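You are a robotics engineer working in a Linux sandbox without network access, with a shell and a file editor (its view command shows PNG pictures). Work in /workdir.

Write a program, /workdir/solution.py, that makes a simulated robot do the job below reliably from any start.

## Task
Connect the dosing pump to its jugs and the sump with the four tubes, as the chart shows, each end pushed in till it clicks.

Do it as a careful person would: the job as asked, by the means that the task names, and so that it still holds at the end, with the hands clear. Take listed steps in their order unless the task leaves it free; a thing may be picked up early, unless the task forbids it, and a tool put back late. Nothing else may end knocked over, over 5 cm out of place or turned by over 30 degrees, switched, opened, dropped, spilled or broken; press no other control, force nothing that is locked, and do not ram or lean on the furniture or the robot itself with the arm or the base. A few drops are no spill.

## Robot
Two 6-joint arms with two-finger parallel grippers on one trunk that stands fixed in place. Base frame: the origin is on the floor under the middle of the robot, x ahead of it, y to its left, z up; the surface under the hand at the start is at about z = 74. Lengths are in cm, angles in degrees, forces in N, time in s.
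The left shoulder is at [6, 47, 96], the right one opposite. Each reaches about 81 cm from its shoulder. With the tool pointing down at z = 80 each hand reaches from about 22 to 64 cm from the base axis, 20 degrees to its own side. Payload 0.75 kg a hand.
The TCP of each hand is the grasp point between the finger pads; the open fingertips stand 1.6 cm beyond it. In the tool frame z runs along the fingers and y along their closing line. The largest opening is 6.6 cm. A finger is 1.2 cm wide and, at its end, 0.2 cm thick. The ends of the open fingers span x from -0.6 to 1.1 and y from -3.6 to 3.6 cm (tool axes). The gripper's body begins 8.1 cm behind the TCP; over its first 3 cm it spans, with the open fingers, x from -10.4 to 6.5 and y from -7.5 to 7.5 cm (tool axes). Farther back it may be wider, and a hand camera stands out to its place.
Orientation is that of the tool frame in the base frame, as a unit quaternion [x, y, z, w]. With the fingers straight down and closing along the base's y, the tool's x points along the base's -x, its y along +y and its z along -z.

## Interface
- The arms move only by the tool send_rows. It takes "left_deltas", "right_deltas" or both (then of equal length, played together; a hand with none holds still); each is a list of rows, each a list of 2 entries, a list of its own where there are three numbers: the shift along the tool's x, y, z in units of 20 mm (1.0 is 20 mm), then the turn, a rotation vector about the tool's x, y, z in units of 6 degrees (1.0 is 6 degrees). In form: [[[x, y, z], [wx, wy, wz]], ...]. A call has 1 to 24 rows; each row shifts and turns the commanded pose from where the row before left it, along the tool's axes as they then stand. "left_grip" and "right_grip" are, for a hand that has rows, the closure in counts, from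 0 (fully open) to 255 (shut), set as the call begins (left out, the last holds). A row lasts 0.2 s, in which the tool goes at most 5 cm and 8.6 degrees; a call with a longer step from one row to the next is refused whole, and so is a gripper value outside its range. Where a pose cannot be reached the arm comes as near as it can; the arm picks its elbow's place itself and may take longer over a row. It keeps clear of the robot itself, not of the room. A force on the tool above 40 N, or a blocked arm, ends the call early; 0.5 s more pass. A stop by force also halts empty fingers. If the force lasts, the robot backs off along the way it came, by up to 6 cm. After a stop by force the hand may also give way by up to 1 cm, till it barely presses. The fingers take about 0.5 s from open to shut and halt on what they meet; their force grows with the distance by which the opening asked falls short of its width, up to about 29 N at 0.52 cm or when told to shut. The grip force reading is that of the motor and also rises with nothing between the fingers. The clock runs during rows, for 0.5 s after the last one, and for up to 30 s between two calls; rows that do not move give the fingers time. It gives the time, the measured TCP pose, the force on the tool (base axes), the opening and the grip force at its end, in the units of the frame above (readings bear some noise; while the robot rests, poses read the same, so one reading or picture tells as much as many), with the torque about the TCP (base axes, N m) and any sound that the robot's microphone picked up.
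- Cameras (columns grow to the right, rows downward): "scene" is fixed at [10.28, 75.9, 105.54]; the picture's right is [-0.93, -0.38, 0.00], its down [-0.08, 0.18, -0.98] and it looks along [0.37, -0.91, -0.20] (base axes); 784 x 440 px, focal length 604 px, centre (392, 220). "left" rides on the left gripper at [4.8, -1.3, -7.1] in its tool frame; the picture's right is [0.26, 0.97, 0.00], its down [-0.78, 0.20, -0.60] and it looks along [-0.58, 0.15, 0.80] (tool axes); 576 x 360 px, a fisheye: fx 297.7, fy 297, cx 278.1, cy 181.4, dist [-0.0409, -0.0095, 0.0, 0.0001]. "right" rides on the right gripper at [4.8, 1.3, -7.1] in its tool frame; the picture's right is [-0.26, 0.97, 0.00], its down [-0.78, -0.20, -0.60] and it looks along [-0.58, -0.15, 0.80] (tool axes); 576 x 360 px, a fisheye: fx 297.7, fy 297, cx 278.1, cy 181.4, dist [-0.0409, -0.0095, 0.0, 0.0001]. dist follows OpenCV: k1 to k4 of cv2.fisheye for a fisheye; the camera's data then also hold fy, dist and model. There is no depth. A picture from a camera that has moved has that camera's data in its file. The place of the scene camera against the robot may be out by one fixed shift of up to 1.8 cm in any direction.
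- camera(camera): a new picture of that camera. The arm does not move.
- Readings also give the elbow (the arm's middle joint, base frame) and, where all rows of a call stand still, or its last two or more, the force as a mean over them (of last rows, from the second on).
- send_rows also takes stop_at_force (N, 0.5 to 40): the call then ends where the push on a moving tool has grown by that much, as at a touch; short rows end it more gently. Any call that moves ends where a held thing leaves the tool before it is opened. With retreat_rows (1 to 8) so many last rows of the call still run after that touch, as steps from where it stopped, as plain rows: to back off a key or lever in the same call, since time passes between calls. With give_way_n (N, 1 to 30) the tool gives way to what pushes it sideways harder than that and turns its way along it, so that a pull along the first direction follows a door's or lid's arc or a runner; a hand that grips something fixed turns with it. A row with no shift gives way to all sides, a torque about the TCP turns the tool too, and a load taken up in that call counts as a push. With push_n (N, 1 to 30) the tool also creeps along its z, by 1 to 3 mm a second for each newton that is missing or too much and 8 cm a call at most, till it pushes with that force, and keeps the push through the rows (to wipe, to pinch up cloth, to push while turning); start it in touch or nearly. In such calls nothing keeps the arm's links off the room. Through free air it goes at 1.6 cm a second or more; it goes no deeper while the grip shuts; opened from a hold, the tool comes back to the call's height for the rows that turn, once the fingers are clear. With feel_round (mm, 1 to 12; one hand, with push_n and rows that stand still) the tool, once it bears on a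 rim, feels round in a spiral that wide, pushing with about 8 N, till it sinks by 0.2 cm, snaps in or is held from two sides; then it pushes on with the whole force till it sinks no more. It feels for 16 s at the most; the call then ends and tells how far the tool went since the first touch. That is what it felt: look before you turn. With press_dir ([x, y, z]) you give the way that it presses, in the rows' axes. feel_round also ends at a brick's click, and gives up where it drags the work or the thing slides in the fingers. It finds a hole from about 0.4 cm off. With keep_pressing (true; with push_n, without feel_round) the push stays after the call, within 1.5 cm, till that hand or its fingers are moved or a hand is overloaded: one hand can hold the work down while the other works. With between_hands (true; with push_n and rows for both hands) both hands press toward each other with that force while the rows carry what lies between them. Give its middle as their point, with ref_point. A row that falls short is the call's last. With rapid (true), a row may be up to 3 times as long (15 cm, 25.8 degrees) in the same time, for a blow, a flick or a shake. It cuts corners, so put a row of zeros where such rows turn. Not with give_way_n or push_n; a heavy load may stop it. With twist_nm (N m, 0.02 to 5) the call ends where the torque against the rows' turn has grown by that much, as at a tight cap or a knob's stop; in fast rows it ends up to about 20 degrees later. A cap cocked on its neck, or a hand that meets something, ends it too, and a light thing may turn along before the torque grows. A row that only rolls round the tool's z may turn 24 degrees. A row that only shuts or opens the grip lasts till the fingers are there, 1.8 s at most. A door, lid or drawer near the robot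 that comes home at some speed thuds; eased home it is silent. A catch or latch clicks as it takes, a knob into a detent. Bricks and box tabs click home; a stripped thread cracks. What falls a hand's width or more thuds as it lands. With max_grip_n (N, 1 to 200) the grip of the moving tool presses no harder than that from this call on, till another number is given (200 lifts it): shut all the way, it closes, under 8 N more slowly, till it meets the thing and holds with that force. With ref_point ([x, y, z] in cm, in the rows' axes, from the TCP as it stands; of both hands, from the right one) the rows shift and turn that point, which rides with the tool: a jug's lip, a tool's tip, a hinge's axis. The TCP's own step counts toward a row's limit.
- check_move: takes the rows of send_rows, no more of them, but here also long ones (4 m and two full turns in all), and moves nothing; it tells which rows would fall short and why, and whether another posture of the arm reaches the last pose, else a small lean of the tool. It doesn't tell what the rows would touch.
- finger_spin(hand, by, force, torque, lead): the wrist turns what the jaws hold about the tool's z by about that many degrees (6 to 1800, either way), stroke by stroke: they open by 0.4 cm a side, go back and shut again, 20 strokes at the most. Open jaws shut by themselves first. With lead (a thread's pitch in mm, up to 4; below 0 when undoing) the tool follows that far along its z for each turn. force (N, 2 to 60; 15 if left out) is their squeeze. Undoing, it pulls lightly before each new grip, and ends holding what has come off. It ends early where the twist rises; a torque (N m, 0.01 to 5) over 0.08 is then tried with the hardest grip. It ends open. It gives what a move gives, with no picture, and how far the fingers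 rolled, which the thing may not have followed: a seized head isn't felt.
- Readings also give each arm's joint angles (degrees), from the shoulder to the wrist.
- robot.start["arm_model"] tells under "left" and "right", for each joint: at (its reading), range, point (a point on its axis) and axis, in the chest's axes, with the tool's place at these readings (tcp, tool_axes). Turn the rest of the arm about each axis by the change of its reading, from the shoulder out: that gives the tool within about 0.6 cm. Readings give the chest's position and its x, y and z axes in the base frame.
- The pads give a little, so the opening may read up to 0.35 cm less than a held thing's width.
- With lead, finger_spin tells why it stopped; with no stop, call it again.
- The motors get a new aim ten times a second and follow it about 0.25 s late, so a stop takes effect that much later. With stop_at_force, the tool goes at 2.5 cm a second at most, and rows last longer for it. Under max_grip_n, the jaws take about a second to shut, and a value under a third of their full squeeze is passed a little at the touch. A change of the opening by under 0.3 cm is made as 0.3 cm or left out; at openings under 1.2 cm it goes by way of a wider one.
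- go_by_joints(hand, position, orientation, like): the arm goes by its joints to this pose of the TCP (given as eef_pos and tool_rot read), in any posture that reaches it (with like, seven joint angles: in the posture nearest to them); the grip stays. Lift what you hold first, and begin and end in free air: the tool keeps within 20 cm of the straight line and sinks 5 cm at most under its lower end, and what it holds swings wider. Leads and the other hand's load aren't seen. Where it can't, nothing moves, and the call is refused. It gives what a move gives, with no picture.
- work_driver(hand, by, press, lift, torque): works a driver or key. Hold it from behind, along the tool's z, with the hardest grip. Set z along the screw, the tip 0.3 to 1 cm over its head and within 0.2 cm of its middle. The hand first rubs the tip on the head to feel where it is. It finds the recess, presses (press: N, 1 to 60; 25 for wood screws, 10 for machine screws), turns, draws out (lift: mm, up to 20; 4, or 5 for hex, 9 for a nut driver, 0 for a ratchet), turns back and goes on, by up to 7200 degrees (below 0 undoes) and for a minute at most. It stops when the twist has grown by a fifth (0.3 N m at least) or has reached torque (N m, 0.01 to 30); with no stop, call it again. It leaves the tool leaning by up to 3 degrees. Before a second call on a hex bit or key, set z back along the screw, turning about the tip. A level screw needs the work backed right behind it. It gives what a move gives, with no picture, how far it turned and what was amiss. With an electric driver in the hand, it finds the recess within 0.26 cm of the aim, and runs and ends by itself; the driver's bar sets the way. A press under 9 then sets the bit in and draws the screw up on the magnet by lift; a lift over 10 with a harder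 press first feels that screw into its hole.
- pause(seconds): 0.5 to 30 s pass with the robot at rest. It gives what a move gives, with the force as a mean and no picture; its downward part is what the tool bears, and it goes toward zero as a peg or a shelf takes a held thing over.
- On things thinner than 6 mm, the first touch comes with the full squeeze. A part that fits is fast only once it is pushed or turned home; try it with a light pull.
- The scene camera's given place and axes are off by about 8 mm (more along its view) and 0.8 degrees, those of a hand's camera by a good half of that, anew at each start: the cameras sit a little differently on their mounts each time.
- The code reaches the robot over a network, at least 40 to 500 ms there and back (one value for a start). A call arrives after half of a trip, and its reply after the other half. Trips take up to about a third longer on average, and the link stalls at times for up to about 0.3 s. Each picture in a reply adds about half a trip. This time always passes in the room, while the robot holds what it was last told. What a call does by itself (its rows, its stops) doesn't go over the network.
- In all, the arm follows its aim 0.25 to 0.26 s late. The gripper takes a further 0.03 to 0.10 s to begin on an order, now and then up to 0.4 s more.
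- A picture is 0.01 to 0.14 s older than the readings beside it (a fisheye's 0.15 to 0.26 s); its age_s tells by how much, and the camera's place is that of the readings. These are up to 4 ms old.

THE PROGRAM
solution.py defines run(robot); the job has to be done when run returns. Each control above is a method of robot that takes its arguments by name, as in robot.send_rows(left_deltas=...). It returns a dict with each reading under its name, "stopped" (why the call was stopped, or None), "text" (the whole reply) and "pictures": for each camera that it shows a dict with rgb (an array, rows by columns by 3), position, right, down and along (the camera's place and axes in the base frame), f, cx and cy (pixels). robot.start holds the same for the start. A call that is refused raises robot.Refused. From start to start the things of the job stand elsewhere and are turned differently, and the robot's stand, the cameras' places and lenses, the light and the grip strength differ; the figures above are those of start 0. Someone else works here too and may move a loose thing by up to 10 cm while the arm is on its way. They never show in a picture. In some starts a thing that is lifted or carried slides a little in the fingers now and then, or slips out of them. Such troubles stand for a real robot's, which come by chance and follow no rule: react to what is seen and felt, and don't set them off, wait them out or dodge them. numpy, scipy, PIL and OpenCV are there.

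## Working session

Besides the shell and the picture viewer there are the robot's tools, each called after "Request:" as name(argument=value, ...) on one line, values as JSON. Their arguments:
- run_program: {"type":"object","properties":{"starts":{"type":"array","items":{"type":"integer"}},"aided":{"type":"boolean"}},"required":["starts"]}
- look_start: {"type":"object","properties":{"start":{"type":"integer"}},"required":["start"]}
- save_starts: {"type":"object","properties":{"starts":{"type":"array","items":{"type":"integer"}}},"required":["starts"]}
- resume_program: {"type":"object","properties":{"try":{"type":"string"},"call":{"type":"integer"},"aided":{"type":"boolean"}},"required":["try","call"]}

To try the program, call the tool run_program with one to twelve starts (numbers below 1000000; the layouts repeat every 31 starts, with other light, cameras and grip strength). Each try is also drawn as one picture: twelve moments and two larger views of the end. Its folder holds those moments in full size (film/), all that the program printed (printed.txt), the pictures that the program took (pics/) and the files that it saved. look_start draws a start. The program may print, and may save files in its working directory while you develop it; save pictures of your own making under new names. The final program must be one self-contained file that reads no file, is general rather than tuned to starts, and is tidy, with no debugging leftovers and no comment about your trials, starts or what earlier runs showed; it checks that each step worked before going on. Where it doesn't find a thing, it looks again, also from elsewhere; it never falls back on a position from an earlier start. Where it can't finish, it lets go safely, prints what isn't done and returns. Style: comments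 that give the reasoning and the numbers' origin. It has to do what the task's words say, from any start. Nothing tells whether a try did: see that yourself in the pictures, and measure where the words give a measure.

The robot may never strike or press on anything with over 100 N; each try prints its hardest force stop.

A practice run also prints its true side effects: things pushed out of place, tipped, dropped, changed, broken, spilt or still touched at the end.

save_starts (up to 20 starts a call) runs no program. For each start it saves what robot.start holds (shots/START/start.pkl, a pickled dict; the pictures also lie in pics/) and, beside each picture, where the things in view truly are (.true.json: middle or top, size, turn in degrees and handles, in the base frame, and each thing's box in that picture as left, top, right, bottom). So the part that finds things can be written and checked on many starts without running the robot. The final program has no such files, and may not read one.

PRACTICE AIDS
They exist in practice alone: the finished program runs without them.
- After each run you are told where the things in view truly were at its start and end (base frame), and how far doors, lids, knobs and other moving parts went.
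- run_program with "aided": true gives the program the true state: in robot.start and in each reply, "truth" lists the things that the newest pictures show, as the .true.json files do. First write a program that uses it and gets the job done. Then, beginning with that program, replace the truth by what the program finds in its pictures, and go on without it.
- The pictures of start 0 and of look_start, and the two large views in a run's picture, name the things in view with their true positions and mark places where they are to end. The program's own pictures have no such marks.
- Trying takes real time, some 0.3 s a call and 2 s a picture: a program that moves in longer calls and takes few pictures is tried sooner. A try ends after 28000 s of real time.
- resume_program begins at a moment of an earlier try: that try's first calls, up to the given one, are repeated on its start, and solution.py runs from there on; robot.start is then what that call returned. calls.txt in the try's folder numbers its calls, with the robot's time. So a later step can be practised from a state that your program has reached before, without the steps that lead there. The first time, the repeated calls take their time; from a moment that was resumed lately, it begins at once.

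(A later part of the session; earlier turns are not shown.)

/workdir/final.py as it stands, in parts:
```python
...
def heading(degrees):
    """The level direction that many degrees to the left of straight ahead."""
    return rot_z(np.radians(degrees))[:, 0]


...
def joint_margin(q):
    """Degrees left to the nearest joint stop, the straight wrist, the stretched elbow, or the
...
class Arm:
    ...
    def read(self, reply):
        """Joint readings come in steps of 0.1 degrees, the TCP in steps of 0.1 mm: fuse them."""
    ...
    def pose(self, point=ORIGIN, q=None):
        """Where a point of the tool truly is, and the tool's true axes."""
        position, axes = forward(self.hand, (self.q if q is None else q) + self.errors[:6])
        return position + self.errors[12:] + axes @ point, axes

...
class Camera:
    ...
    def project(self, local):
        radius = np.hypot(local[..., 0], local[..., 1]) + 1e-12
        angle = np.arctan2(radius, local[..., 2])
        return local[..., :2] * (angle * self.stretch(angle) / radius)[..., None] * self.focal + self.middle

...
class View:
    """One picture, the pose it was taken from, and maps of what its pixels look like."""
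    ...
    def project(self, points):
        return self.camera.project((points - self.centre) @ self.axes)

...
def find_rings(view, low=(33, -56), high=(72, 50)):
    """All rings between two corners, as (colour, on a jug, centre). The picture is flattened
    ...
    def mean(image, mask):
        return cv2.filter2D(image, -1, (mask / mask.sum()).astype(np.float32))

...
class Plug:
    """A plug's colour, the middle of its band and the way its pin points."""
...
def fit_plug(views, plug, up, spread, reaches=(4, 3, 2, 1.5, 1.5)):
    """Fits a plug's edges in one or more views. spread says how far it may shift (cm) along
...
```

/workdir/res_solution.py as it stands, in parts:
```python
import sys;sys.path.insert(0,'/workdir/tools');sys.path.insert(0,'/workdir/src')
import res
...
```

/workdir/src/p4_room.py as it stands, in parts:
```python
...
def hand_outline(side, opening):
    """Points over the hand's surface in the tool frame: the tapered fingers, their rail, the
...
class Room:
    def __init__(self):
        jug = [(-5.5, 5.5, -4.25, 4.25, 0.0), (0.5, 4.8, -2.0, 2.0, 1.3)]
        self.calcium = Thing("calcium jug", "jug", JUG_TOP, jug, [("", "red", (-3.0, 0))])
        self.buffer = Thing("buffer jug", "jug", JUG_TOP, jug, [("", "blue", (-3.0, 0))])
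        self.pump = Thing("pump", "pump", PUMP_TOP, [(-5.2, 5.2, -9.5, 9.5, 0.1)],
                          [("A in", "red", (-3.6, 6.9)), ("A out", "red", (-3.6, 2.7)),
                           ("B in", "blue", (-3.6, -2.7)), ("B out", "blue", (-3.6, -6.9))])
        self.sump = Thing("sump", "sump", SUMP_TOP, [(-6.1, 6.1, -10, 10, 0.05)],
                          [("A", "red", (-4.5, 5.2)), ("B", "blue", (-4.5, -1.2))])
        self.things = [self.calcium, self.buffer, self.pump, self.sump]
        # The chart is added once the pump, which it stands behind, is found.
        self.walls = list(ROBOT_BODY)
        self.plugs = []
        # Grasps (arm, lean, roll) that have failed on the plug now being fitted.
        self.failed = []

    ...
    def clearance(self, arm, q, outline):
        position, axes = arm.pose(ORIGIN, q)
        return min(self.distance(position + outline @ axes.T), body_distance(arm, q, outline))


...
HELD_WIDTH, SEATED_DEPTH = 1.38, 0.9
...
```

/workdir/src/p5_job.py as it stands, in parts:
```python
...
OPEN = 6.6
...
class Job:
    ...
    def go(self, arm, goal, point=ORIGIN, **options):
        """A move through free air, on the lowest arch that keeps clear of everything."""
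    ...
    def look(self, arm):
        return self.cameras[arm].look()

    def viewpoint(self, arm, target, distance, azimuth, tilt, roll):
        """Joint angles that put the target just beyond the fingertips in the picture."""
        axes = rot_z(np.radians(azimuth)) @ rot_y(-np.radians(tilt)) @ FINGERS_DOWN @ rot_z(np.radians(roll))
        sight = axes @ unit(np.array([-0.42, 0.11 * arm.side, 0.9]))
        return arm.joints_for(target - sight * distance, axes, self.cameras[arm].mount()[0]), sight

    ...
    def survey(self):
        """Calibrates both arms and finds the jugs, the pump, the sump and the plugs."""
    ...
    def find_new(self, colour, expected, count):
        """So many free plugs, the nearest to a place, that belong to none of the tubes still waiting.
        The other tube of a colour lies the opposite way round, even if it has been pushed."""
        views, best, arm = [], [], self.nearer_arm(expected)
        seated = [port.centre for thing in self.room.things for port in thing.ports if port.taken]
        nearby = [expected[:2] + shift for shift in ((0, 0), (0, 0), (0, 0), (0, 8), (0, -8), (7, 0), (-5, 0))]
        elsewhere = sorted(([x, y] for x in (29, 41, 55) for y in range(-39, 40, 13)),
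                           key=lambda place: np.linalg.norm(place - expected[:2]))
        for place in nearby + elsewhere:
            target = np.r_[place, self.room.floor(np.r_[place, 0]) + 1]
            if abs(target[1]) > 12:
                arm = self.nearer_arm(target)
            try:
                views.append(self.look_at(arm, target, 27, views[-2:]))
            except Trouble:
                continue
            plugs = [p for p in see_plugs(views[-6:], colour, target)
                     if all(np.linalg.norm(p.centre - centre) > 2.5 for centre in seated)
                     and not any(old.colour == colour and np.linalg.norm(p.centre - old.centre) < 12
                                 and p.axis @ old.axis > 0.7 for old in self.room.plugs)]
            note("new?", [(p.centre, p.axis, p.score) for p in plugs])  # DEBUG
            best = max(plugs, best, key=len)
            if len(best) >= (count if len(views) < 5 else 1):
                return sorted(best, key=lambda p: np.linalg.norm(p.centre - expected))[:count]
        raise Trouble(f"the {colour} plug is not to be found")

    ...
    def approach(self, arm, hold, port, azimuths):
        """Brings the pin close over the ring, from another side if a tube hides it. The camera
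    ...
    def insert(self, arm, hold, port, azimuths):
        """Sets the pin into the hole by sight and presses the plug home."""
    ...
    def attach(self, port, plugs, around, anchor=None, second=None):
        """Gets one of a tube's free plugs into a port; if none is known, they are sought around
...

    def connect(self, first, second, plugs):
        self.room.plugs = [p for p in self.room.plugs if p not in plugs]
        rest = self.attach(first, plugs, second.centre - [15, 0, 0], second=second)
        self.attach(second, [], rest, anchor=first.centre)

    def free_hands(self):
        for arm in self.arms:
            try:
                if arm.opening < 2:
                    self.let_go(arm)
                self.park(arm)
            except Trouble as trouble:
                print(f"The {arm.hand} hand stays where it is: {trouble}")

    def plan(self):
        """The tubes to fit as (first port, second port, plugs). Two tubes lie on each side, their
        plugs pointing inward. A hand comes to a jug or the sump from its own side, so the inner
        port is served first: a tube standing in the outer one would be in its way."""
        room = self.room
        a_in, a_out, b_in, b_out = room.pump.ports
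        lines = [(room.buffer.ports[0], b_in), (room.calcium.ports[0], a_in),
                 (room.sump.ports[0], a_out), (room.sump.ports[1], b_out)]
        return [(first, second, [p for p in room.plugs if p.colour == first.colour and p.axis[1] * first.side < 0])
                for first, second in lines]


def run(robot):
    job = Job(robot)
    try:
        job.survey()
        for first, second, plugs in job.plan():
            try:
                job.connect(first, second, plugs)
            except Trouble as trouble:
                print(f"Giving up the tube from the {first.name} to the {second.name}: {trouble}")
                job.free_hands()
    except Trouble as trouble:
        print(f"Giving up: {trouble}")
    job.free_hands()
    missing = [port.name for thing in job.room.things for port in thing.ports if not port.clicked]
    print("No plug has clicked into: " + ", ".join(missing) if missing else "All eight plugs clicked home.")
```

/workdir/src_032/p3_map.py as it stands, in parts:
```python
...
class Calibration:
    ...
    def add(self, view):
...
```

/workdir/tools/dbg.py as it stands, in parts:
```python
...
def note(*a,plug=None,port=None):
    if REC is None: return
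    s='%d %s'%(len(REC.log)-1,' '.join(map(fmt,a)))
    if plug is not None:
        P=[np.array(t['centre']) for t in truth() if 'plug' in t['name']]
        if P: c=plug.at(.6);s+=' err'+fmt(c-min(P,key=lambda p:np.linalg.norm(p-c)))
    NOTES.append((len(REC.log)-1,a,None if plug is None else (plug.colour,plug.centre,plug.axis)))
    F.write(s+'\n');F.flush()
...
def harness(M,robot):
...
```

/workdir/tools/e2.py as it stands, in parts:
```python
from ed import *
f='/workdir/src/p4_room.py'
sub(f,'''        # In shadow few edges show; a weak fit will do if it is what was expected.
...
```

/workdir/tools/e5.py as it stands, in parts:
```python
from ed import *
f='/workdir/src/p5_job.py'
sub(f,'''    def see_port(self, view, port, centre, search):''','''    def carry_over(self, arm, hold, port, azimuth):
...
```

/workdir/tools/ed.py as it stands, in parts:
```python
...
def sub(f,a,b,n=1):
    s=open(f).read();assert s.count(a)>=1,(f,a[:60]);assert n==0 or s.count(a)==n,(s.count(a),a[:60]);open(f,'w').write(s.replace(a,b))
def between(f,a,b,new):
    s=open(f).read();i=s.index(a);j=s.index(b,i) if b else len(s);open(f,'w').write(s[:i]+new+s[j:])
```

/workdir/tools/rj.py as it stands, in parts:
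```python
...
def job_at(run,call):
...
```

View /workdir/runs/033_start245/film.png

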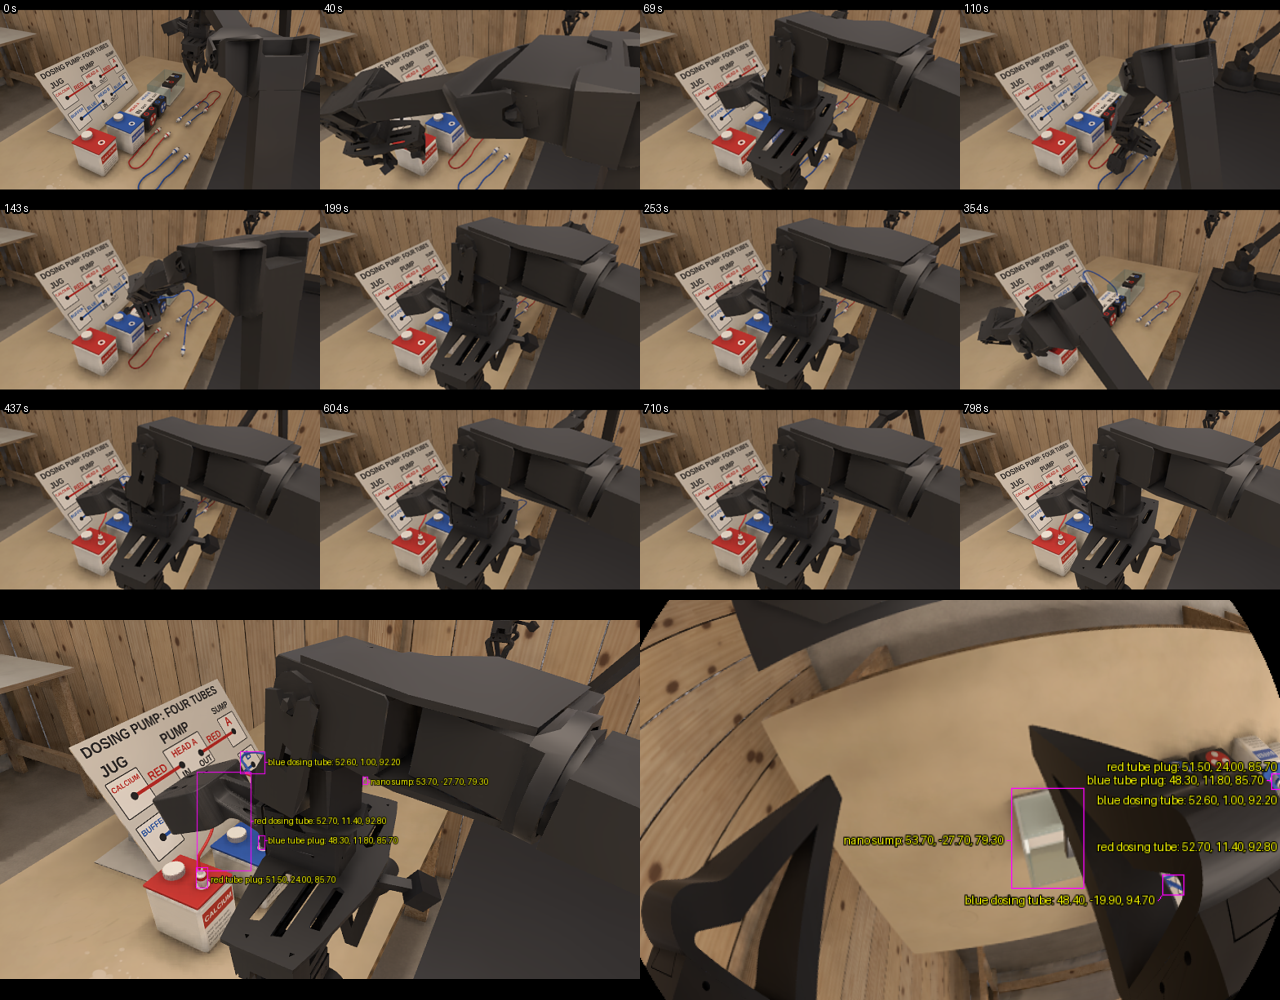

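```bash
cd /workdir; cp -r src src_033; cd tools; cat > /tmp/e3.py <<'EOF'
import sys;sys.path.insert(0,'/workdir/tools')
from ed import *
J='/workdir/src/p5_job.py';R='/workdir/src/p4_room.py'
sub(R,'''        self.things = [self.calcium, self.buffer, self.pump, self.sump]
''','''        self.things = [self.calcium, self.buffer, self.pump, self.sump]
        self.ports = [port for thing in self.things for port in thing.ports]
''')
sub(J,'''[port.centre for thing in self.room.things for port in thing.ports if port.taken]''','''[port.centre for port in self.room.ports if port.taken]''')
between(J,'''    def connect(self, first, second, plugs):''','''    def free_hands''','''    def connect(self, first, second, plugs):
        """Fits those ends of a tube that are not in their ports yet."""
        self.room.plugs = [p for p in self.room.plugs if p not in plugs]
        around = second.centre - [15, 0, 0]
        if not (first.taken or second.taken):
            around = self.attach(first, plugs, around, second=second)
        for port, other in ((first, second), (second, first)):
            if not port.taken:
                self.attach(port, [], around, anchor=other.centre)

    # ---- the whole job ----

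    def inspect(self):
        """A last look at the ports from in front, where the hands then stay, clear of the tubes.
        A port that shows its open ring and no plug is empty, whatever was felt and heard."""
        for arm, ports in ((self.left, self.room.ports[:4]), (self.right, self.room.ports[4:])):
            target, outline = np.mean([port.centre for port in ports], 0), hand_outline(arm.side, OPEN)
            goals = [self.viewpoint(arm, target, 32, -20 * arm.side, tilt, 0)[0] for tilt in (20, 10, 0)]
            goals = [q for q in goals if joint_margin(q) > 0 and self.room.clearance(arm, q, outline) > 2]
            if not goals:
                continue
            self.parked.discard(arm)
            self.go(arm, goals[0])
            view = self.look(arm)
            rings = [(colour, view.project(centre)) for colour, _, centre in find_rings(view)]
            for port in ports:
                seated = Plug(port.colour, port.centre + UP * (PIN_TIP - SEATED_DEPTH), -UP)
                score = fit_plug([view], seated, heading(0), (0.3, 0.5, 0.5, 3, 3)).score
                off = min((np.linalg.norm(pixel - view.project(port.centre)) for colour, pixel in rings
                           if colour == port.colour), default=np.inf)
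                note("inspect", port.name, score, off)  # DEBUG
                if port.taken and score < 0.4 and off < 12:
                    print(f"{port.name}: the plug is out again")
                    port.taken = port.clicked = False

''')
between(J,'''def run(robot):''',None,'''def run(robot):
    job = Job(robot)
    try:
        job.survey()
        # A second round fits whatever the first has left undone.
        for _ in range(2):
            for first, second, plugs in job.plan():
                try:
                    job.connect(first, second, plugs)
                except Trouble as trouble:
                    print(f"Leaving the tube from the {first.name} to the {second.name}: {trouble}")
                    job.free_hands()
            job.free_hands()
            job.inspect()
            if all(port.taken for port in job.room.ports):
                break
    except Trouble as trouble:
        print(f"Giving up: {trouble}")
        job.free_hands()
    missing = [port.name for port in job.room.ports if not port.clicked]
    print("No plug has clicked into: " + ", ".join(missing) if missing else "All eight plugs clicked home.")
''')
EOF
python /tmp/e3.py; cat rj.py; cat res.py; cat ../res_solution.py
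cat > t55.py <<'EOF'
"""inspection poses for saved layouts"""
from off import *
import p5_job as J
from rj import job_at
seen=set()
for d in sorted(glob.glob('/workdir/runs/03[023]_*'))[::-1]:
    run=d.split('/')[-1];lay=int(run.split('start')[1])%31
    if lay in seen: continue
    seen.add(lay);j,L,S=job_at(run,50);o=[]
    for p in j.room.ports:p.taken=True
    for arm,ports in ((j.left,j.room.ports[:4]),(j.right,j.room.ports[4:])):
        t=np.mean([p.centre for p in ports],0);ol=J.hand_outline(arm.side,6.6)
        for tilt in (20,10,0):
            q=j.viewpoint(arm,t,32,-20*arm.side,tilt,0)[0]
            if J.joint_margin(q)>0 and j.room.clearance(arm,q,ol)>2: o.append('%d m%.0f c%.1f %s'%(tilt,J.joint_margin(q),j.room.clearance(arm,q,ol),np.round(arm.pose(q=q)[0])));break
        else: o.append('NONE %s'%t)
    print(lay,*o,sep=' | ')
EOF
python t55.py
```

```text
"""rebuild a Job at a call of a run"""
from off import *
import p5_job as J
def job_at(run,call):
    d=sorted(glob.glob(f'/workdir/runs/{run}*'))[0];L=pickle.load(open(d+'/log.pkl','rb'));S=pickle.load(open(d+'/state.pkl','rb'))
    j=J.Job(Stub(L[0][2]))
    while L[call][0]=='camera': call-=1
    for a in j.arms: a.errors=S['errors'][a.hand];a.read(L[call][2]);a.take_measured_as_command()
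    for t,(p,y) in zip(j.room.things,S['things']): t.position,t.yaw=p,y
    x,y,_=j.room.pump.position;j.room.walls.append((x+13,x+40,y-25,y+25,101))
    return j,L,S
"""resume harness: rebuild the Job at a call of an earlier dev run (call = the last camera call of find_new for a second plug)"""
import numpy as np,pickle,glob,types,dbg,traceback,time
import p5_job as J
def resume(robot,run,call,upto=99):
    d=sorted(glob.glob(f'/workdir/runs/{run}*'))[0];L=pickle.load(open(d+'/log.pkl','rb'));S=pickle.load(open(d+'/state.pkl','rb'));N=S['notes']
    rec=dbg.REC=dbg.Rec(robot);dbg.F=open('notes.txt','w');now=robot.start
    rec.log=L[:call+1];rec.start=L[0][2]
    j=J.Job(rec);J.print=lambda s:dbg.note('P:',s)
    k=call
    while L[k][0]=='camera': k-=1
    for a in j.arms:
        a.errors=S['errors'][a.hand];a.read(L[k][2])
        first=next(l for l in L if l[0]=='camera' and l[1]['camera']==a.hand)
        # replay the commands, so that the commanded pose is known
        a.read(L[0][2]);a.take_measured_as_command();got=False
        for n,kw,r in L[1:call+1]:
            if n=='camera' and kw['camera']==a.hand and not got: J.View(j.cameras[a],r['pictures'][a.hand]['rgb']);got=True
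            if n=='send_rows' and a.hand+'_deltas' in kw:
                for s,w in kw[a.hand+'_deltas']:
                    a.command_position=a.command_position+a.command_axes@(np.array(s)*2);a.command_axes=a.command_axes@J.turn(np.radians(np.array(w)*6))
                a.read(r);a.command=J.inverse(a.hand,a.command_position,a.command_axes)
                if r['stopped'] or 'out of reach' in r['text']: a.take_measured_as_command()
    for t,(p,y) in zip(j.room.things,S['things']): t.position,t.yaw=p,y
    x,y,_=j.room.pump.position;j.room.walls.append((x+13,x+40,y-25,y+25,101))
    P=[n for n in N if n[1][0]=='plugs'][0][1][1];j.room.plugs=[J.Plug(c,p,J.heading(b)) for c,p,b in P]
    W=[n for n in N if n[1][0]=='way'];cur=next(n for n in W if n[0]>=call);port=cur[1][1];started=False;done=0
    try:
        for first,second,plugs in j.plan():
            if not started:
                if first.name==port: started=True
                else:
                    j.room.plugs=[p for p in j.room.plugs if p not in plugs];first.taken=first.clicked=True
                    if second.name==port:
                        started=True;j.attach(second,[],cur[1][2][2],anchor=first.centre);done+=1
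                    else: second.taken=second.clicked=True
                    continue
            if done>=upto: break
            j.connect(first,second,plugs);done+=1
        j.free_hands()
    except Exception as e: dbg.note('EXC',traceback.format_exc());print('EXC',repr(e)[:200])
    finally:
        pickle.dump(rec.log,open('log.pkl','wb'))
        pickle.dump(dict(errors=S['errors'],notes=[n for n in N if n[0]<call]+dbg.NOTES,things=S['things']),open('state.pkl','wb'))
        print('calls',len(rec.log),'taken',sum(p.clicked for t in j.room.things for p in t.ports))
import sys;sys.path.insert(0,'/workdir/tools');sys.path.insert(0,'/workdir/src')
import res
def run(robot): res.resume(robot,'030_start222',197,1)
12 | 20 m53 c11.7 [ 35.  17. 100.] | 20 m52 c11.0 [ 35. -17. 101.]
11 | 20 m56 c8.3 [ 32.   7. 100.] | 20 m36 c8.3 [ 32. -27. 100.]
10 | 20 m56 c8.5 [ 32.   7. 100.] | 20 m36 c9.0 [ 32. -27. 101.]
9 | 20 m57 c11.6 [ 35.  12. 101.] | 20 m46 c10.8 [ 34. -22. 101.]
8 | 20 m54 c11.8 [ 36.  17. 101.] | 20 m54 c11.7 [ 35. -16. 101.]
7 | 20 m51 c14.2 [ 39.  17. 101.] | 20 m53 c13.6 [ 37. -17. 100.]
5 | 20 m53 c2.1 [ 26.   2. 101.] | 20 m25 c2.8 [ 26. -31. 101.]
4 | 20 m41 c9.4 [ 33.  23. 101.] | 20 m58 c8.6 [ 32. -11. 101.]
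29 | 20 m51 c13.4 [ 38.  18. 101.] | 20 m54 c11.7 [ 35. -17. 101.]
28 | 20 m58 c10.0 [ 33.  12. 101.] | 20 m46 c11.2 [ 35. -22. 101.]
27 | 20 m54 c7.3 [ 31.  13. 100.] | 20 m45 c8.4 [ 32. -20. 101.]
26 | 20 m47 c11.9 [ 36.   4. 101.] | 20 m43 c14.6 [ 38. -29. 101.]
25 | 20 m54 c12.8 [ 36.  12. 100.] | 20 m47 c9.4 [ 33. -20. 101.]
24 | 20 m51 c13.1 [ 37.   7. 101.] | 20 m41 c12.3 [ 36. -27. 100.]
23 | 20 m39 c7.5 [ 31.  24. 101.] | 20 m57 c5.6 [ 29. -11. 101.]
22 | 20 m52 c12.9 [ 36.  17. 100.] | 20 m54 c14.2 [ 38. -16. 100.]
21 | 20 m50 c14.0 [ 37.  21. 101.] | 20 m55 c10.6 [ 34. -13. 101.]
20 | 20 m51 c13.4 [ 38.   7. 100.] | 20 m44 c13.3 [ 37. -26. 100.]
19 | 20 m46 c11.3 [ 35.  22. 100.] | 20 m55 c12.9 [ 36. -11. 100.]
18 | 20 m50 c12.6 [ 37.  18. 101.] | 20 m56 c12.1 [ 35. -14. 101.]
16 | 20 m54 c12.7 [ 36.  16. 101.] | 20 m50 c11.8 [ 35. -18. 100.]
15 | 20 m52 c13.7 [ 38.  18. 101.] | 20 m54 c11.7 [ 35. -16. 101.]
14 | 20 m51 c12.9 [ 37.   6. 101.] | 20 m40 c13.1 [ 36. -29. 101.]
13 | 20 m53 c14.7 [ 39.  16. 101.] | 20 m56 c13.3 [ 37. -16. 101.]
6 | 20 m40 c13.9 [ 38.   2. 100.] | 20 m39 c14.1 [ 38. -31. 100.]
3 | 20 m53 c12.5 [ 36.   7. 101.] | 20 m44 c13.0 [ 37. -27. 101.]
2 | 20 m59 c12.2 [ 35.  12. 101.] | 20 m49 c13.0 [ 37. -20. 101.]
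1 | 20 m54 c15.2 [ 40.  17. 100.] | 20 m52 c14.2 [ 38. -17. 101.]
0 | 20 m55 c8.7 [ 32.  13. 101.] | 20 m44 c9.5 [ 33. -21. 101.]
30 | 20 m50 c7.3 [ 31.  17. 101.] | 20 m48 c6.7 [ 30. -17. 101.]
17 | 20 m54 c14.2 [ 37.  18. 101.] | 20 m51 c10.8 [ 35. -16. 101.]
```

```bash
cd /workdir; sed -i 's/self.viewpoint(arm, target, 32, -20 \* arm.side, tilt, 0)/self.viewpoint(arm, target, 35, -20 * arm.side, tilt, 0)/' src/p5_job.py
cat > fault_solution.py <<'EOF'
"""dev harness: one plug is let go over its port instead of being pushed in, and counted as in"""
import sys,os;sys.path.insert(0,'/workdir/tools');sys.path.insert(0,'/workdir/src')
import dbg,p5_job as J
def run(robot):
    n=int(os.getcwd().split('start')[-1]);insert=J.Job.insert;left=[1]
    def faulty(self,arm,hold,port,azimuths):
        if left and port is self.room.ports[n%8]:
            left.pop();self.approach(arm,hold,port,azimuths);port.taken=True;dbg.note('P:','FAULT '+port.name);return
        insert(self,arm,hold,port,azimuths)
    J.Job.insert=faulty
    dbg.harness(J,robot)
EOF
cp fault_solution.py solution.py
```

```text
(no output)
```

Request:
run_program(starts=[264,265,266,267,268,269,270,271], aided=true)

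```text
start 264: the program ran to its end; ended at 826 s after 458 calls; force stops 0; side effects: none; picture: runs/034_start264/film.png
truly, at the start (base frame, cm): red dosing tube middle [43.9, 11.8, 74.4]; red tube plug middle [39.0, 1.2, 74.8], turned -11.0 degrees; red tube plug middle [43.5, 0.1, 74.8], turned 165.0 degrees; blue dosing tube middle [30.5, 15.2, 74.4]; blue tube plug middle [29.9, 3.5, 74.8], turned -173.0 degrees; blue tube plug middle [34.4, 4.2, 74.8], turned 11.0 degrees; red dosing tube middle [40.5, -21.4, 74.5]; red tube plug middle [31.9, -12.7, 74.8], turned 35.0 degrees; red tube plug middle [37.4, -10.4, 74.8], turned 11.0 degrees; blue dosing tube middle [41.8, -19.8, 74.5]; blue tube plug middle [40.2, -8.1, 74.8], turned 173.0 degrees; blue tube plug middle [44.9, -8.5, 74.8], turned 176.0 degrees; buffer jug middle [56.2, 17.3, 79.9], turned -90.0 degrees; twin dosing pump middle [54.4, -0.2, 78.0], turned -82.0 degrees; nano sump middle [54.8, -23.9, 79.3], turned -81.0 degrees; calcium jug middle [55.5, 27.9, 79.9], turned -86.0 degrees
truly, at the end (base frame, cm): red dosing tube middle [57.4, 7.9, 85.6]; red tube plug middle [52.9, 11.9, 75.8], turned -116.0 degrees; red tube plug middle [49.9, 6.2, 83.1], turned -4.0 degrees; blue dosing tube middle [54.9, 5.6, 93.7]; blue tube plug middle [53.2, 17.3, 85.7], turned 79.0 degrees; blue tube plug middle [51.2, -3.3, 83.1], turned -164.0 degrees; red dosing tube middle [52.7, -7.7, 93.6]; red tube plug middle [49.6, -19.4, 85.7], turned 114.0 degrees; red tube plug middle [50.5, 2.0, 83.2], turned -24.0 degrees; blue dosing tube middle [53.2, -15.4, 94.5]; blue tube plug middle [50.6, -25.8, 85.7], turned 87.0 degrees; blue tube plug middle [51.8, -7.5,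 83.1], turned -34.0 degrees; buffer jug middle [56.2, 17.3, 79.9], turned -90.0 degrees; calcium jug middle [55.5, 27.9, 79.9], turned -86.0 degrees; nano sump middle [54.8, -23.9, 79.3], turned -82.0 degrees; twin dosing pump middle [54.4, -0.2, 78.0], turned -82.0 degrees
calls 459 taken 6 t 1240 cpu 46

start 265: the program ran to its end; ended at 646 s after 384 calls; force stops 0; side effects: none; picture: runs/034_start265/film.png
truly, at the start (base frame, cm): red dosing tube middle [44.2, 27.3, 74.4]; red tube plug middle [41.0, 16.1, 74.8], turned -2.0 degrees; red tube plug middle [45.6, 15.7, 74.8], turned 173.0 degrees; blue dosing tube middle [33.2, 21.6, 74.4]; blue tube plug middle [28.6, 10.9, 74.8], turned 166.0 degrees; blue tube plug middle [33.1, 9.9, 74.8], turned -10.0 degrees; red dosing tube middle [45.2, -8.7, 74.6]; red tube plug middle [41.7, 1.4, 74.8], turned 7.0 degrees; red tube plug middle [46.3, 1.9, 74.8], turned -174.0 degrees; blue dosing tube middle [35.2, -16.5, 74.3]; blue tube plug middle [39.8, -5.7, 74.8], turned 144.0 degrees; blue tube plug middle [43.6, -8.3, 74.8], turned -30.0 degrees; buffer jug middle [57.8, 17.5, 79.9], turned -79.0 degrees; twin dosing pump middle [55.4, 0.2, 78.0], turned -96.0 degrees; calcium jug middle [58.1, 30.3, 79.9], turned -85.0 degrees; nano sump middle [55.9, -22.4, 79.3], turned -77.0 degrees
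truly, at the end (base frame, cm): red dosing tube middle [56.7, 17.5, 93.1]; red tube plug middle [55.1, 30.0, 85.7], turned 69.0 degrees; red tube plug middle [52.7, 7.5, 83.1], turned -145.0 degrees; blue dosing tube middle [50.2, -1.0, 79.5]; blue tube plug middle [50.2, 12.4, 74.8], turned 23.0 degrees; blue tube plug middle [51.6, -2.0, 83.1], turned -128.0 degrees; red dosing tube middle [55.5, -6.8, 93.0]; red tube plug middle [50.4, -18.3, 85.8], turned 87.0 degrees; red tube plug middle [52.2, 3.3, 83.1], turned -21.0 degrees; blue dosing tube middle [53.7, -13.1, 92.6]; blue tube plug middle [51.8, -24.6, 85.7], turned 136.0 degrees; blue tube plug middle [51.1, -6.2, 83.1], turned -35.0 degrees; buffer jug middle [57.8, 17.5, 79.9], turned -79.0 degrees; nano sump middle [55.9, -22.4, 79.3], turned -77.0 degrees; calcium jug middle [58.1, 30.3, 79.9], turned -85.0 degrees; twin dosing pump middle [55.4, 0.2, 78.0], turned -96.0 degrees
calls 385 taken 7 t 1088 cpu 35

start 266: the program ran to its end; ended at 740 s after 442 calls; force stops 0; side effects: none; picture: runs/034_start266/film.png
truly, at the start (base frame, cm): red dosing tube middle [43.0, 12.3, 74.4]; red tube plug middle [38.6, 1.5, 74.8], turned -8.0 degrees; red tube plug middle [43.1, 0.6, 74.8], turned 167.0 degrees; blue dosing tube middle [37.3, 22.8, 74.4]; blue tube plug middle [32.7, 12.1, 74.8], turned 167.0 degrees; blue tube plug middle [37.2, 11.1, 74.8], turned -10.0 degrees; red dosing tube middle [35.7, -18.5, 74.4]; red tube plug middle [30.1, -8.3, 74.8], turned 19.0 degrees; red tube plug middle [34.4, -6.8, 74.8], turned -166.0 degrees; blue dosing tube middle [43.2, -20.2, 74.4]; blue tube plug middle [39.5, -8.9, 74.8], turned -174.0 degrees; blue tube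 plug middle [44.2, -8.7, 74.8], turned 8.0 degrees; buffer jug middle [55.2, 17.8, 79.9], turned -88.0 degrees; nano sump middle [53.6, -22.4, 79.3], turned -92.0 degrees; calcium jug middle [55.2, 29.5, 79.9], turned -104.0 degrees; twin dosing pump middle [56.6, 1.5, 78.0], turned -91.0 degrees
truly, at the end (base frame, cm): red dosing tube middle [54.3, 17.9, 93.9]; red tube plug middle [52.2, 30.1, 85.8], turned 80.0 degrees; red tube plug middle [53.1, 8.5, 83.1], turned 138.0 degrees; blue dosing tube middle [55.1, 7.1, 94.1]; blue tube plug middle [52.2, 17.7, 85.7], turned 80.0 degrees; blue tube plug middle [53.0, -1.1, 83.2], turned -156.0 degrees; red dosing tube middle [53.5, -5.6, 93.8]; red tube plug middle [49.2, -17.0, 85.8], turned 105.0 degrees; red tube plug middle [53.1, 4.3, 83.1], turned -15.0 degrees; blue dosing tube middle [53.0, -13.3, 94.5]; blue tube plug middle [49.0, -23.4, 85.8], turned 86.0 degrees; blue tube plug middle [52.9, -5.3, 83.1], turned -45.0 degrees; buffer jug middle [55.2, 17.8, 79.9], turned -88.0 degrees; nano sump middle [53.6, -22.4, 79.3], turned -92.0 degrees; calcium jug middle [55.2, 29.5, 79.9], turned -104.0 degrees; twin dosing pump middle [56.6, 1.6, 78.0], turned -91.0 degrees
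calls 443 taken 8 t 1211 cpu 39

start 267: the program ran to its end; ended at 778 s after 444 calls; force stops 0; side effects: none; picture: runs/034_start267/film.png
truly, at the start (base frame, cm): red dosing tube middle [36.5, 18.1, 74.7]; red tube plug middle [37.6, 6.6, 74.8], turned -72.0 degrees; red tube plug middle [41.8, 7.7, 74.8], turned -163.0 degrees; blue dosing tube middle [34.1, 15.0, 74.4]; blue tube plug middle [28.3, 5.2, 74.8], turned 164.0 degrees; blue tube plug middle [33.4, 2.8, 74.8], turned 7.0 degrees; red dosing tube middle [30.7, -23.4, 74.4]; red tube plug middle [31.2, -11.7, 74.8], turned -12.0 degrees; red tube plug middle [35.7, -12.8, 74.8], turned 155.0 degrees; blue dosing tube middle [39.3, -11.7, 74.3]; blue tube plug middle [39.5, 0.2, 74.8], turned 162.0 degrees; blue tube plug middle [43.9, -1.2, 74.8], turned -16.0 degrees; buffer jug middle [52.9, 22.1, 79.9], turned -88.0 degrees; calcium jug middle [50.9, 33.1, 79.9], turned -86.0 degrees; nano sump middle [56.7, -18.5, 79.3], turned -93.0 degrees; twin dosing pump middle [53.8, 4.5, 78.0], turned -89.0 degrees
truly, at the end (base frame, cm): red dosing tube middle [52.0, 21.5, 93.4]; red tube plug middle [48.0, 32.9, 85.7], turned 72.0 degrees; red tube plug middle [50.2, 11.4, 83.1], turned -122.0 degrees; blue dosing tube middle [54.3, 11.1, 92.8]; blue tube plug middle [49.9, 22.0, 85.7], turned 91.0 degrees; blue tube plug middle [50.3, 1.8, 83.1], turned -146.0 degrees; red dosing tube middle [55.3, -0.7, 90.5]; red tube plug middle [52.5, -13.1, 85.7], turned 86.0 degrees; red tube plug middle [50.3, 7.2, 83.2], turned -11.0 degrees; blue dosing tube middle [52.9, -9.1, 94.6]; blue tube plug middle [52.1, -19.5, 85.7], turned 107.0 degrees; blue tube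 plug middle [50.3, -2.5, 83.1], turned -21.0 degrees; buffer jug middle [52.9, 22.1, 79.9], turned -88.0 degrees; calcium jug middle [50.9, 33.1, 79.9], turned -86.0 degrees; nano sump middle [56.7, -18.5, 79.3], turned -93.0 degrees; twin dosing pump middle [53.9, 4.5, 78.0], turned -89.0 degrees
calls 445 taken 8 t 1315 cpu 41

start 268: the program ran to its end; ended at 712 s after 396 calls; force stops 0; side effects: none; picture: runs/034_start268/film.png
truly, at the start (base frame, cm): red dosing tube middle [35.5, 1.0, 75.0]; red tube plug middle [32.6, -10.3, 74.8], turned 1.0 degrees; red tube plug middle [37.3, -10.3, 74.8], turned 0.0 degrees; blue dosing tube middle [38.0, 12.7, 74.3]; blue tube plug middle [32.1, 2.7, 74.8], turned 160.0 degrees; blue tube plug middle [36.4, 1.1, 74.8], turned -16.0 degrees; red dosing tube middle [31.9, -30.0, 74.4]; red tube plug middle [29.8, -18.4, 74.8], turned 1.0 degrees; red tube plug middle [34.4, -18.5, 74.8], turned 177.0 degrees; blue dosing tube middle [40.3, -29.4, 74.4]; blue tube plug middle [39.6, -17.7, 74.8], turned 170.0 degrees; blue tube plug middle [44.2, -18.3, 74.8], turned -5.0 degrees; buffer jug middle [54.5, 7.5, 79.9], turned -90.0 degrees; nano sump middle [55.5, -32.2, 79.3], turned -79.0 degrees; twin dosing pump middle [53.7, -8.8, 78.0], turned -84.0 degrees; calcium jug middle [63.0, 19.0, 79.9], turned -72.0 degrees
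truly, at the end (base frame, cm): red dosing tube middle [57.8, 5.2, 92.5]; red tube plug middle [60.2, 18.1, 85.7], turned 58.0 degrees; red tube plug middle [49.4, -2.4, 83.1], turned -169.0 degrees; blue dosing tube middle [45.5, 0.2, 85.0]; blue tube plug middle [52.4, -11.2, 82.8], turned -175.0 degrees; blue tube plug middle [51.5, 7.5, 85.7], turned 90.0 degrees; red dosing tube middle [52.7, -16.0, 93.6]; red tube plug middle [50.1, -28.0, 85.7], turned 113.0 degrees; red tube plug middle [49.9, -6.6, 83.2], turned -16.0 degrees; blue dosing tube middle [53.9, -23.7, 94.1]; blue tube plug middle [51.3, -34.3, 85.7], turned 104.0 degrees; blue tube plug middle [51.0, -16.1, 83.2], turned -23.0 degrees; buffer jug middle [54.5, 7.5, 79.9], turned -90.0 degrees; nano sump middle [55.5, -32.2, 79.3], turned -79.0 degrees; twin dosing pump middle [53.7, -8.8, 78.0], turned -84.0 degrees; calcium jug middle [63.0, 19.0, 79.9], turned -72.0 degrees
calls 397 taken 7 t 1193 cpu 41

start 269: the program ran to its end; ended at 748 s after 397 calls; force stops 0; side effects: none; picture: runs/034_start269/film.png
truly, at the start (base frame, cm): red dosing tube middle [39.2, 21.4, 74.3]; red tube plug middle [40.7, 9.9, 74.8], turned 22.0 degrees; red tube plug middle [45.0, 11.3, 74.8], turned -165.0 degrees; blue dosing tube middle [41.8, 14.0, 75.0]; blue tube plug middle [33.6, 5.6, 74.8], turned -24.0 degrees; blue tube plug middle [37.7, 3.6, 74.8], turned -27.0 degrees; red dosing tube middle [29.1, -14.8, 74.4]; red tube plug middle [29.9, -3.1, 74.8], turned -13.0 degrees; red tube plug middle [34.3, -4.3, 74.8], turned 163.0 degrees; blue dosing tube middle [43.5, -13.3, 74.3]; blue tube plug middle [39.8, -2.7, 74.8], turned -164.0 degrees; blue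 tube plug middle [44.2, -1.4, 74.8], turned 19.0 degrees; buffer jug middle [56.2, 20.3, 79.9], turned -90.0 degrees; calcium jug middle [54.9, 32.9, 79.9], turned -85.0 degrees; twin dosing pump middle [56.9, 3.7, 78.0], turned -102.0 degrees; nano sump middle [52.2, -20.1, 79.3], turned -91.0 degrees
truly, at the end (base frame, cm): red dosing tube middle [55.3, 21.1, 93.9]; red tube plug middle [52.0, 32.7, 85.7], turned 82.0 degrees; red tube plug middle [54.8, 11.2, 83.1], turned -131.0 degrees; blue dosing tube middle [56.8, 8.9, 93.4]; blue tube plug middle [53.2, 20.3, 85.7], turned 93.0 degrees; blue tube plug middle [52.9, 1.9, 83.2], turned -135.0 degrees; red dosing tube middle [53.6, -3.6, 93.4]; red tube plug middle [47.8, -14.8, 85.7], turned 97.0 degrees; red tube plug middle [54.0, 7.1, 83.1], turned -33.0 degrees; blue dosing tube middle [45.6, -10.0, 87.7]; blue tube plug middle [47.7, -21.2, 85.7], turned 100.0 degrees; blue tube plug middle [37.5, -7.8, 76.1], turned 15.0 degrees; buffer jug middle [56.2, 20.3, 79.9], turned -90.0 degrees; nano sump middle [52.2, -20.1, 79.3], turned -91.0 degrees; calcium jug middle [54.9, 32.9, 79.9], turned -85.0 degrees; twin dosing pump middle [57.0, 3.7, 78.0], turned -102.0 degrees
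calls 398 taken 7 t 1186 cpu 49

start 270: the program ran to its end; ended at 855 s after 479 calls; force stops 0; side effects: none; picture: runs/034_start270/film.png
truly, at the start (base frame, cm): red dosing tube middle [45.0, 14.2, 74.5]; red tube plug middle [40.6, 4.8, 74.8], turned -19.0 degrees; red tube plug middle [44.4, 2.3, 74.9], turned 5.0 degrees; blue dosing tube middle [39.8, 26.4, 74.4]; blue tube plug middle [31.4, 18.3, 74.8], turned 144.0 degrees; blue tube plug middle [35.2, 15.7, 74.8], turned -32.0 degrees; red dosing tube middle [29.1, -23.4, 74.4]; red tube plug middle [31.0, -11.9, 74.8], turned -19.0 degrees; red tube plug middle [35.3, -13.5, 74.8], turned 157.0 degrees; blue dosing tube middle [45.4, -15.4, 74.4]; blue tube plug middle [40.0, -5.0, 74.8], turned -166.0 degrees; blue tube plug middle [44.4, -3.7, 74.8], turned 19.0 degrees; buffer jug middle [53.7, 17.7, 79.9], turned -87.0 degrees; calcium jug middle [54.6, 29.9, 79.9], turned -90.0 degrees; twin dosing pump middle [54.6, 1.0, 78.0], turned -78.0 degrees; nano sump middle [56.9, -24.1, 79.3], turned -90.0 degrees
truly, at the end (base frame, cm): red dosing tube middle [53.6, 17.6, 92.5]; red tube plug middle [51.6, 29.9, 85.7], turned 99.0 degrees; red tube plug middle [49.6, 7.0, 83.1], turned -143.0 degrees; blue dosing tube middle [53.9, 6.5, 93.8]; blue tube plug middle [50.7, 17.5, 85.7], turned 79.0 degrees; blue tube plug middle [51.7, -2.4, 83.1], turned -144.0 degrees; red dosing tube middle [53.7, -2.4, 84.0]; red tube plug middle [59.8, -12.1, 75.6], turned 24.0 degrees; red tube plug middle [50.6, 2.8, 83.2], turned 0.0 degrees; blue dosing tube middle [55.4, -14.5, 94.0]; blue tube plug middle [52.4, -25.3, 85.8], turned 107.0 degrees; blue tube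 plug middle [52.6, -6.6, 83.1], turned -29.0 degrees; buffer jug middle [53.7, 17.7, 79.9], turned -87.0 degrees; nano sump middle [56.9, -24.1, 79.3], turned -90.0 degrees; calcium jug middle [54.6, 29.9, 79.9], turned -90.0 degrees; twin dosing pump middle [54.6, 1.0, 78.0], turned -78.0 degrees
calls 480 taken 7 t 1320 cpu 53

start 271: the program ran to its end; ended at 965 s after 492 calls; force stops 0; side effects: none; picture: runs/034_start271/film.png
truly, at the start (base frame, cm): red dosing tube middle [33.3, 16.5, 74.5]; red tube plug middle [35.5, 5.3, 74.8], turned -159.0 degrees; red tube plug middle [39.8, 7.1, 74.8], turned 24.0 degrees; blue dosing tube middle [32.3, 28.0, 74.3]; blue tube plug middle [27.0, 17.6, 74.8], turned 167.0 degrees; blue tube plug middle [31.4, 16.3, 74.8], turned -12.0 degrees; red dosing tube middle [28.2, -16.0, 74.4]; red tube plug middle [25.5, -4.6, 74.8], turned 4.0 degrees; red tube plug middle [30.2, -4.5, 74.8], turned -180.0 degrees; blue dosing tube middle [37.5, -13.1, 74.4]; blue tube plug middle [34.9, -1.7, 74.8], turned 180.0 degrees; blue tube plug middle [39.5, -1.5, 74.8], turned 5.0 degrees; buffer jug middle [48.9, 23.9, 79.9], turned -78.0 degrees; nano sump middle [47.9, -19.3, 79.3], turned -91.0 degrees; calcium jug middle [48.0, 35.6, 79.9], turned -85.0 degrees; twin dosing pump middle [49.8, 6.1, 78.0], turned -87.0 degrees
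truly, at the end (base frame, cm): red dosing tube middle [48.9, 23.0, 93.2]; red tube plug middle [45.0, 35.3, 85.7], turned 84.0 degrees; red tube plug middle [45.8, 12.9, 83.1], turned -117.0 degrees; blue dosing tube middle [49.8, 12.3, 93.2]; blue tube plug middle [46.0, 23.2, 85.8], turned 92.0 degrees; blue tube plug middle [46.3, 3.3, 83.1], turned -120.0 degrees; red dosing tube middle [47.7, -2.0, 93.3]; red tube plug middle [43.5, -14.0, 85.7], turned 89.0 degrees; red tube plug middle [46.0, 8.6, 83.1], turned -28.0 degrees; blue dosing tube middle [53.6, 1.9, 89.1]; blue tube plug middle [56.8, -4.0, 79.8], turned -39.0 degrees; blue tube plug middle [46.5, -0.9, 83.1], turned -158.0 degrees; buffer jug middle [48.9, 23.9, 79.9], turned -78.0 degrees; nano sump middle [47.9, -19.3, 79.3], turned -91.0 degrees; calcium jug middle [48.0, 35.6, 79.9], turned -85.0 degrees; twin dosing pump middle [49.7, 6.1, 78.0], turned -87.0 degrees
calls 493 taken 7 t 1403 cpu 86
```

```bash
cd /workdir/runs; for d in 034_*; do echo "## $d"; grep -E " P: |EXC" $d/notes.txt | cut -c1-150 | uniq -f1 -c | head -12; grep " inspect " $d/notes.txt | awk '{printf "%s/%s ", $(NF-1), $NF; if (NR%8==0) print "@"$1}'; done
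```

```text
## 034_start264
      1 170 P: FAULT calcium jug
      1 383 P: sump A: the plug is out again
      1 453 P: Leaving the tube from the sump A to the pump A out: the red plug is not to be found
      1 458 P: No plug has clicked into: calcium jug, sump A
0.31/184.18 0.61/inf 0.63/2.65 0.61/29.29 0.52/0.94 0.58/1.09 0.39/1.33 0.11/152.68 @383
0.32/185.94 0.59/inf 0.62/0.88 0.62/30.05 0.52/0.53 0.51/0.57 0.59/0.88 0.17/151.53 @458
## 034_start265
      1 75 P: FAULT buffer jug
      1 384 P: No plug has clicked into: buffer jug
0.61/190.32 0.23/inf 0.69/1.76 0.14/31.41 0.23/29.48 0.68/1.75 0.58/inf 0.52/154.95 @384
## 034_start266
      1 195 P: FAULT pump A in
      1 380 P: pump A in: the plug is out again
      1 442 P: All eight plugs clicked home.
0.46/183.67 0.45/inf 0.28/1.05 0.59/1.42 0.61/29.95 0.61/0.84 0.46/0.77 0.61/152.48 @382
0.38/184.93 0.59/inf 0.62/2.14 0.58/30.64 0.39/29.94 0.68/0.77 0.49/0.67 0.69/0.29 @442
## 034_start267
      1 280 P: FAULT pump A out
      1 369 P: pump A out: the plug is out again
      1 444 P: All eight plugs clicked home.
0.62/182.83 0.66/inf 0.76/1.24 0.38/0.58 0.52/1.22 0.66/0.82 0.65/0.60 0.41/145.41 @371
0.61/182.13 0.59/inf 0.68/1.26 0.63/0.89 0.59/1.86 0.66/1.62 0.61/inf 0.52/145.97 @444
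## 034_start268
      1 126 P: FAULT pump B in
      1 133 P: calcium jug: the plug does not lie as it did
      1 396 P: No plug has clicked into: pump B in
0.01/181.70 0.61/inf 0.66/0.23 0.69/0.59 0.45/0.14 0.68/0.55 0.54/0.16 0.24/152.37 @396
## 034_start269
      1 388 P: FAULT pump B out
      1 397 P: No plug has clicked into: pump B out
0.56/180.73 0.51/142.01 0.55/0.53 0.59/0.43 0.61/0.78 0.42/0.57 0.49/0.71 0.59/0.61 @397
## 034_start270
      1 261 P: FAULT sump A
      1 280 P: pump A out: the plug lies askew in the fingers
      1 411 P: sump A: the plug is out again
      1 474 P: Leaving the tube from the sump A to the pump A out: the red plug is not to be found
      1 479 P: No plug has clicked into: sump A
0.58/194.80 0.66/inf 0.69/0.44 0.21/28.72 0.65/0.83 0.61/0.75 0.39/0.16 0.46/157.66 @411
0.59/192.84 0.54/inf 0.62/0.23 0.61/28.80 0.56/inf 0.61/inf 0.37/0.23 0.30/inf @479
## 034_start271
      1 135 P: calcium jug: the plug does not lie as it did
      1 353 P: FAULT sump B
      1 423 P: sump B: the plug is out again
      1 433 P: sump B: the blue plug lies where it cannot be taken
      1 487 P: Leaving the tube from the sump B to the pump B out: the blue plug is not to be found
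      1 492 P: No plug has clicked into: sump B
0.55/189.99 0.59/inf 0.66/0.68 0.59/0.40 0.59/0.63 0.61/0.92 0.46/0.66 0.32/0.14 @423
0.55/189.52 0.63/inf 0.63/0.59 0.58/0.34 0.58/0.56 0.65/0.71 0.52/0.48 0.35/0.17 @492
```

```bash
cd /workdir/tools; cat t16.py; cat > t56.py <<'EOF'
"""crops of every port in the inspection views"""
from off import *
import p5_job as J,cv2
from rj import job_at
rows=[];D=[]
for d in sorted(sum((glob.glob(f'/workdir/runs/{g}*') for g in sys.argv[1].split(',')),[])):
    run=d.split('/')[-1];j,L,S=job_at(run,50);I=[n for n in S['notes'] if n[1][0]=='inspect'][:8];row=[]
    for a in j.arms:
        first=next(i for i,l in enumerate(L) if l[0]=='camera' and l[1]['camera']==a.hand);a.read(L[first-1][2]);J.View(j.cameras[a],L[first][2]['pictures'][a.hand]['rgb'])
    for n,port in zip(I,j.room.ports):
        c=n[0];h=L[c][1]['camera'];a=j.left if h=='left' else j.right;a.read(L[c-1][2]);rgb=L[c][2]['pictures'][h]['rgb'];v=J.View(j.cameras[a],rgb)
        px=v.project(port.centre+[0,0,1]);crop=cv2.getRectSubPix(np.ascontiguousarray(rgb),(44,44),tuple(map(float,px)))
        row.append(cv2.resize(crop,None,fx=3,fy=3,interpolation=cv2.INTER_CUBIC))
    rows.append(np.hstack(row))
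cv2.imwrite('/workdir/v/a.png',np.vstack(rows)[...,::-1])
EOF
python t56.py 034
```

```text
from ov import *
ims=[]
for spec in sys.argv[1].split():
    run,cs=spec.split(':');A,C,V,S=loadc(run,M)
    for c in map(int,cs.split(',')):
        c=min(k for k in V if k>=c)
        crop=eval(sys.argv[4]) if len(sys.argv)>4 else (0,0,576,360)
        ims.append(draw(V[c],[M.Plug(*n[2]) for n in S['notes'] if n[0]==c and n[2]],float(sys.argv[3]),crop))
mont(ims,'/workdir/v/a.png',int(sys.argv[2]),1)
```

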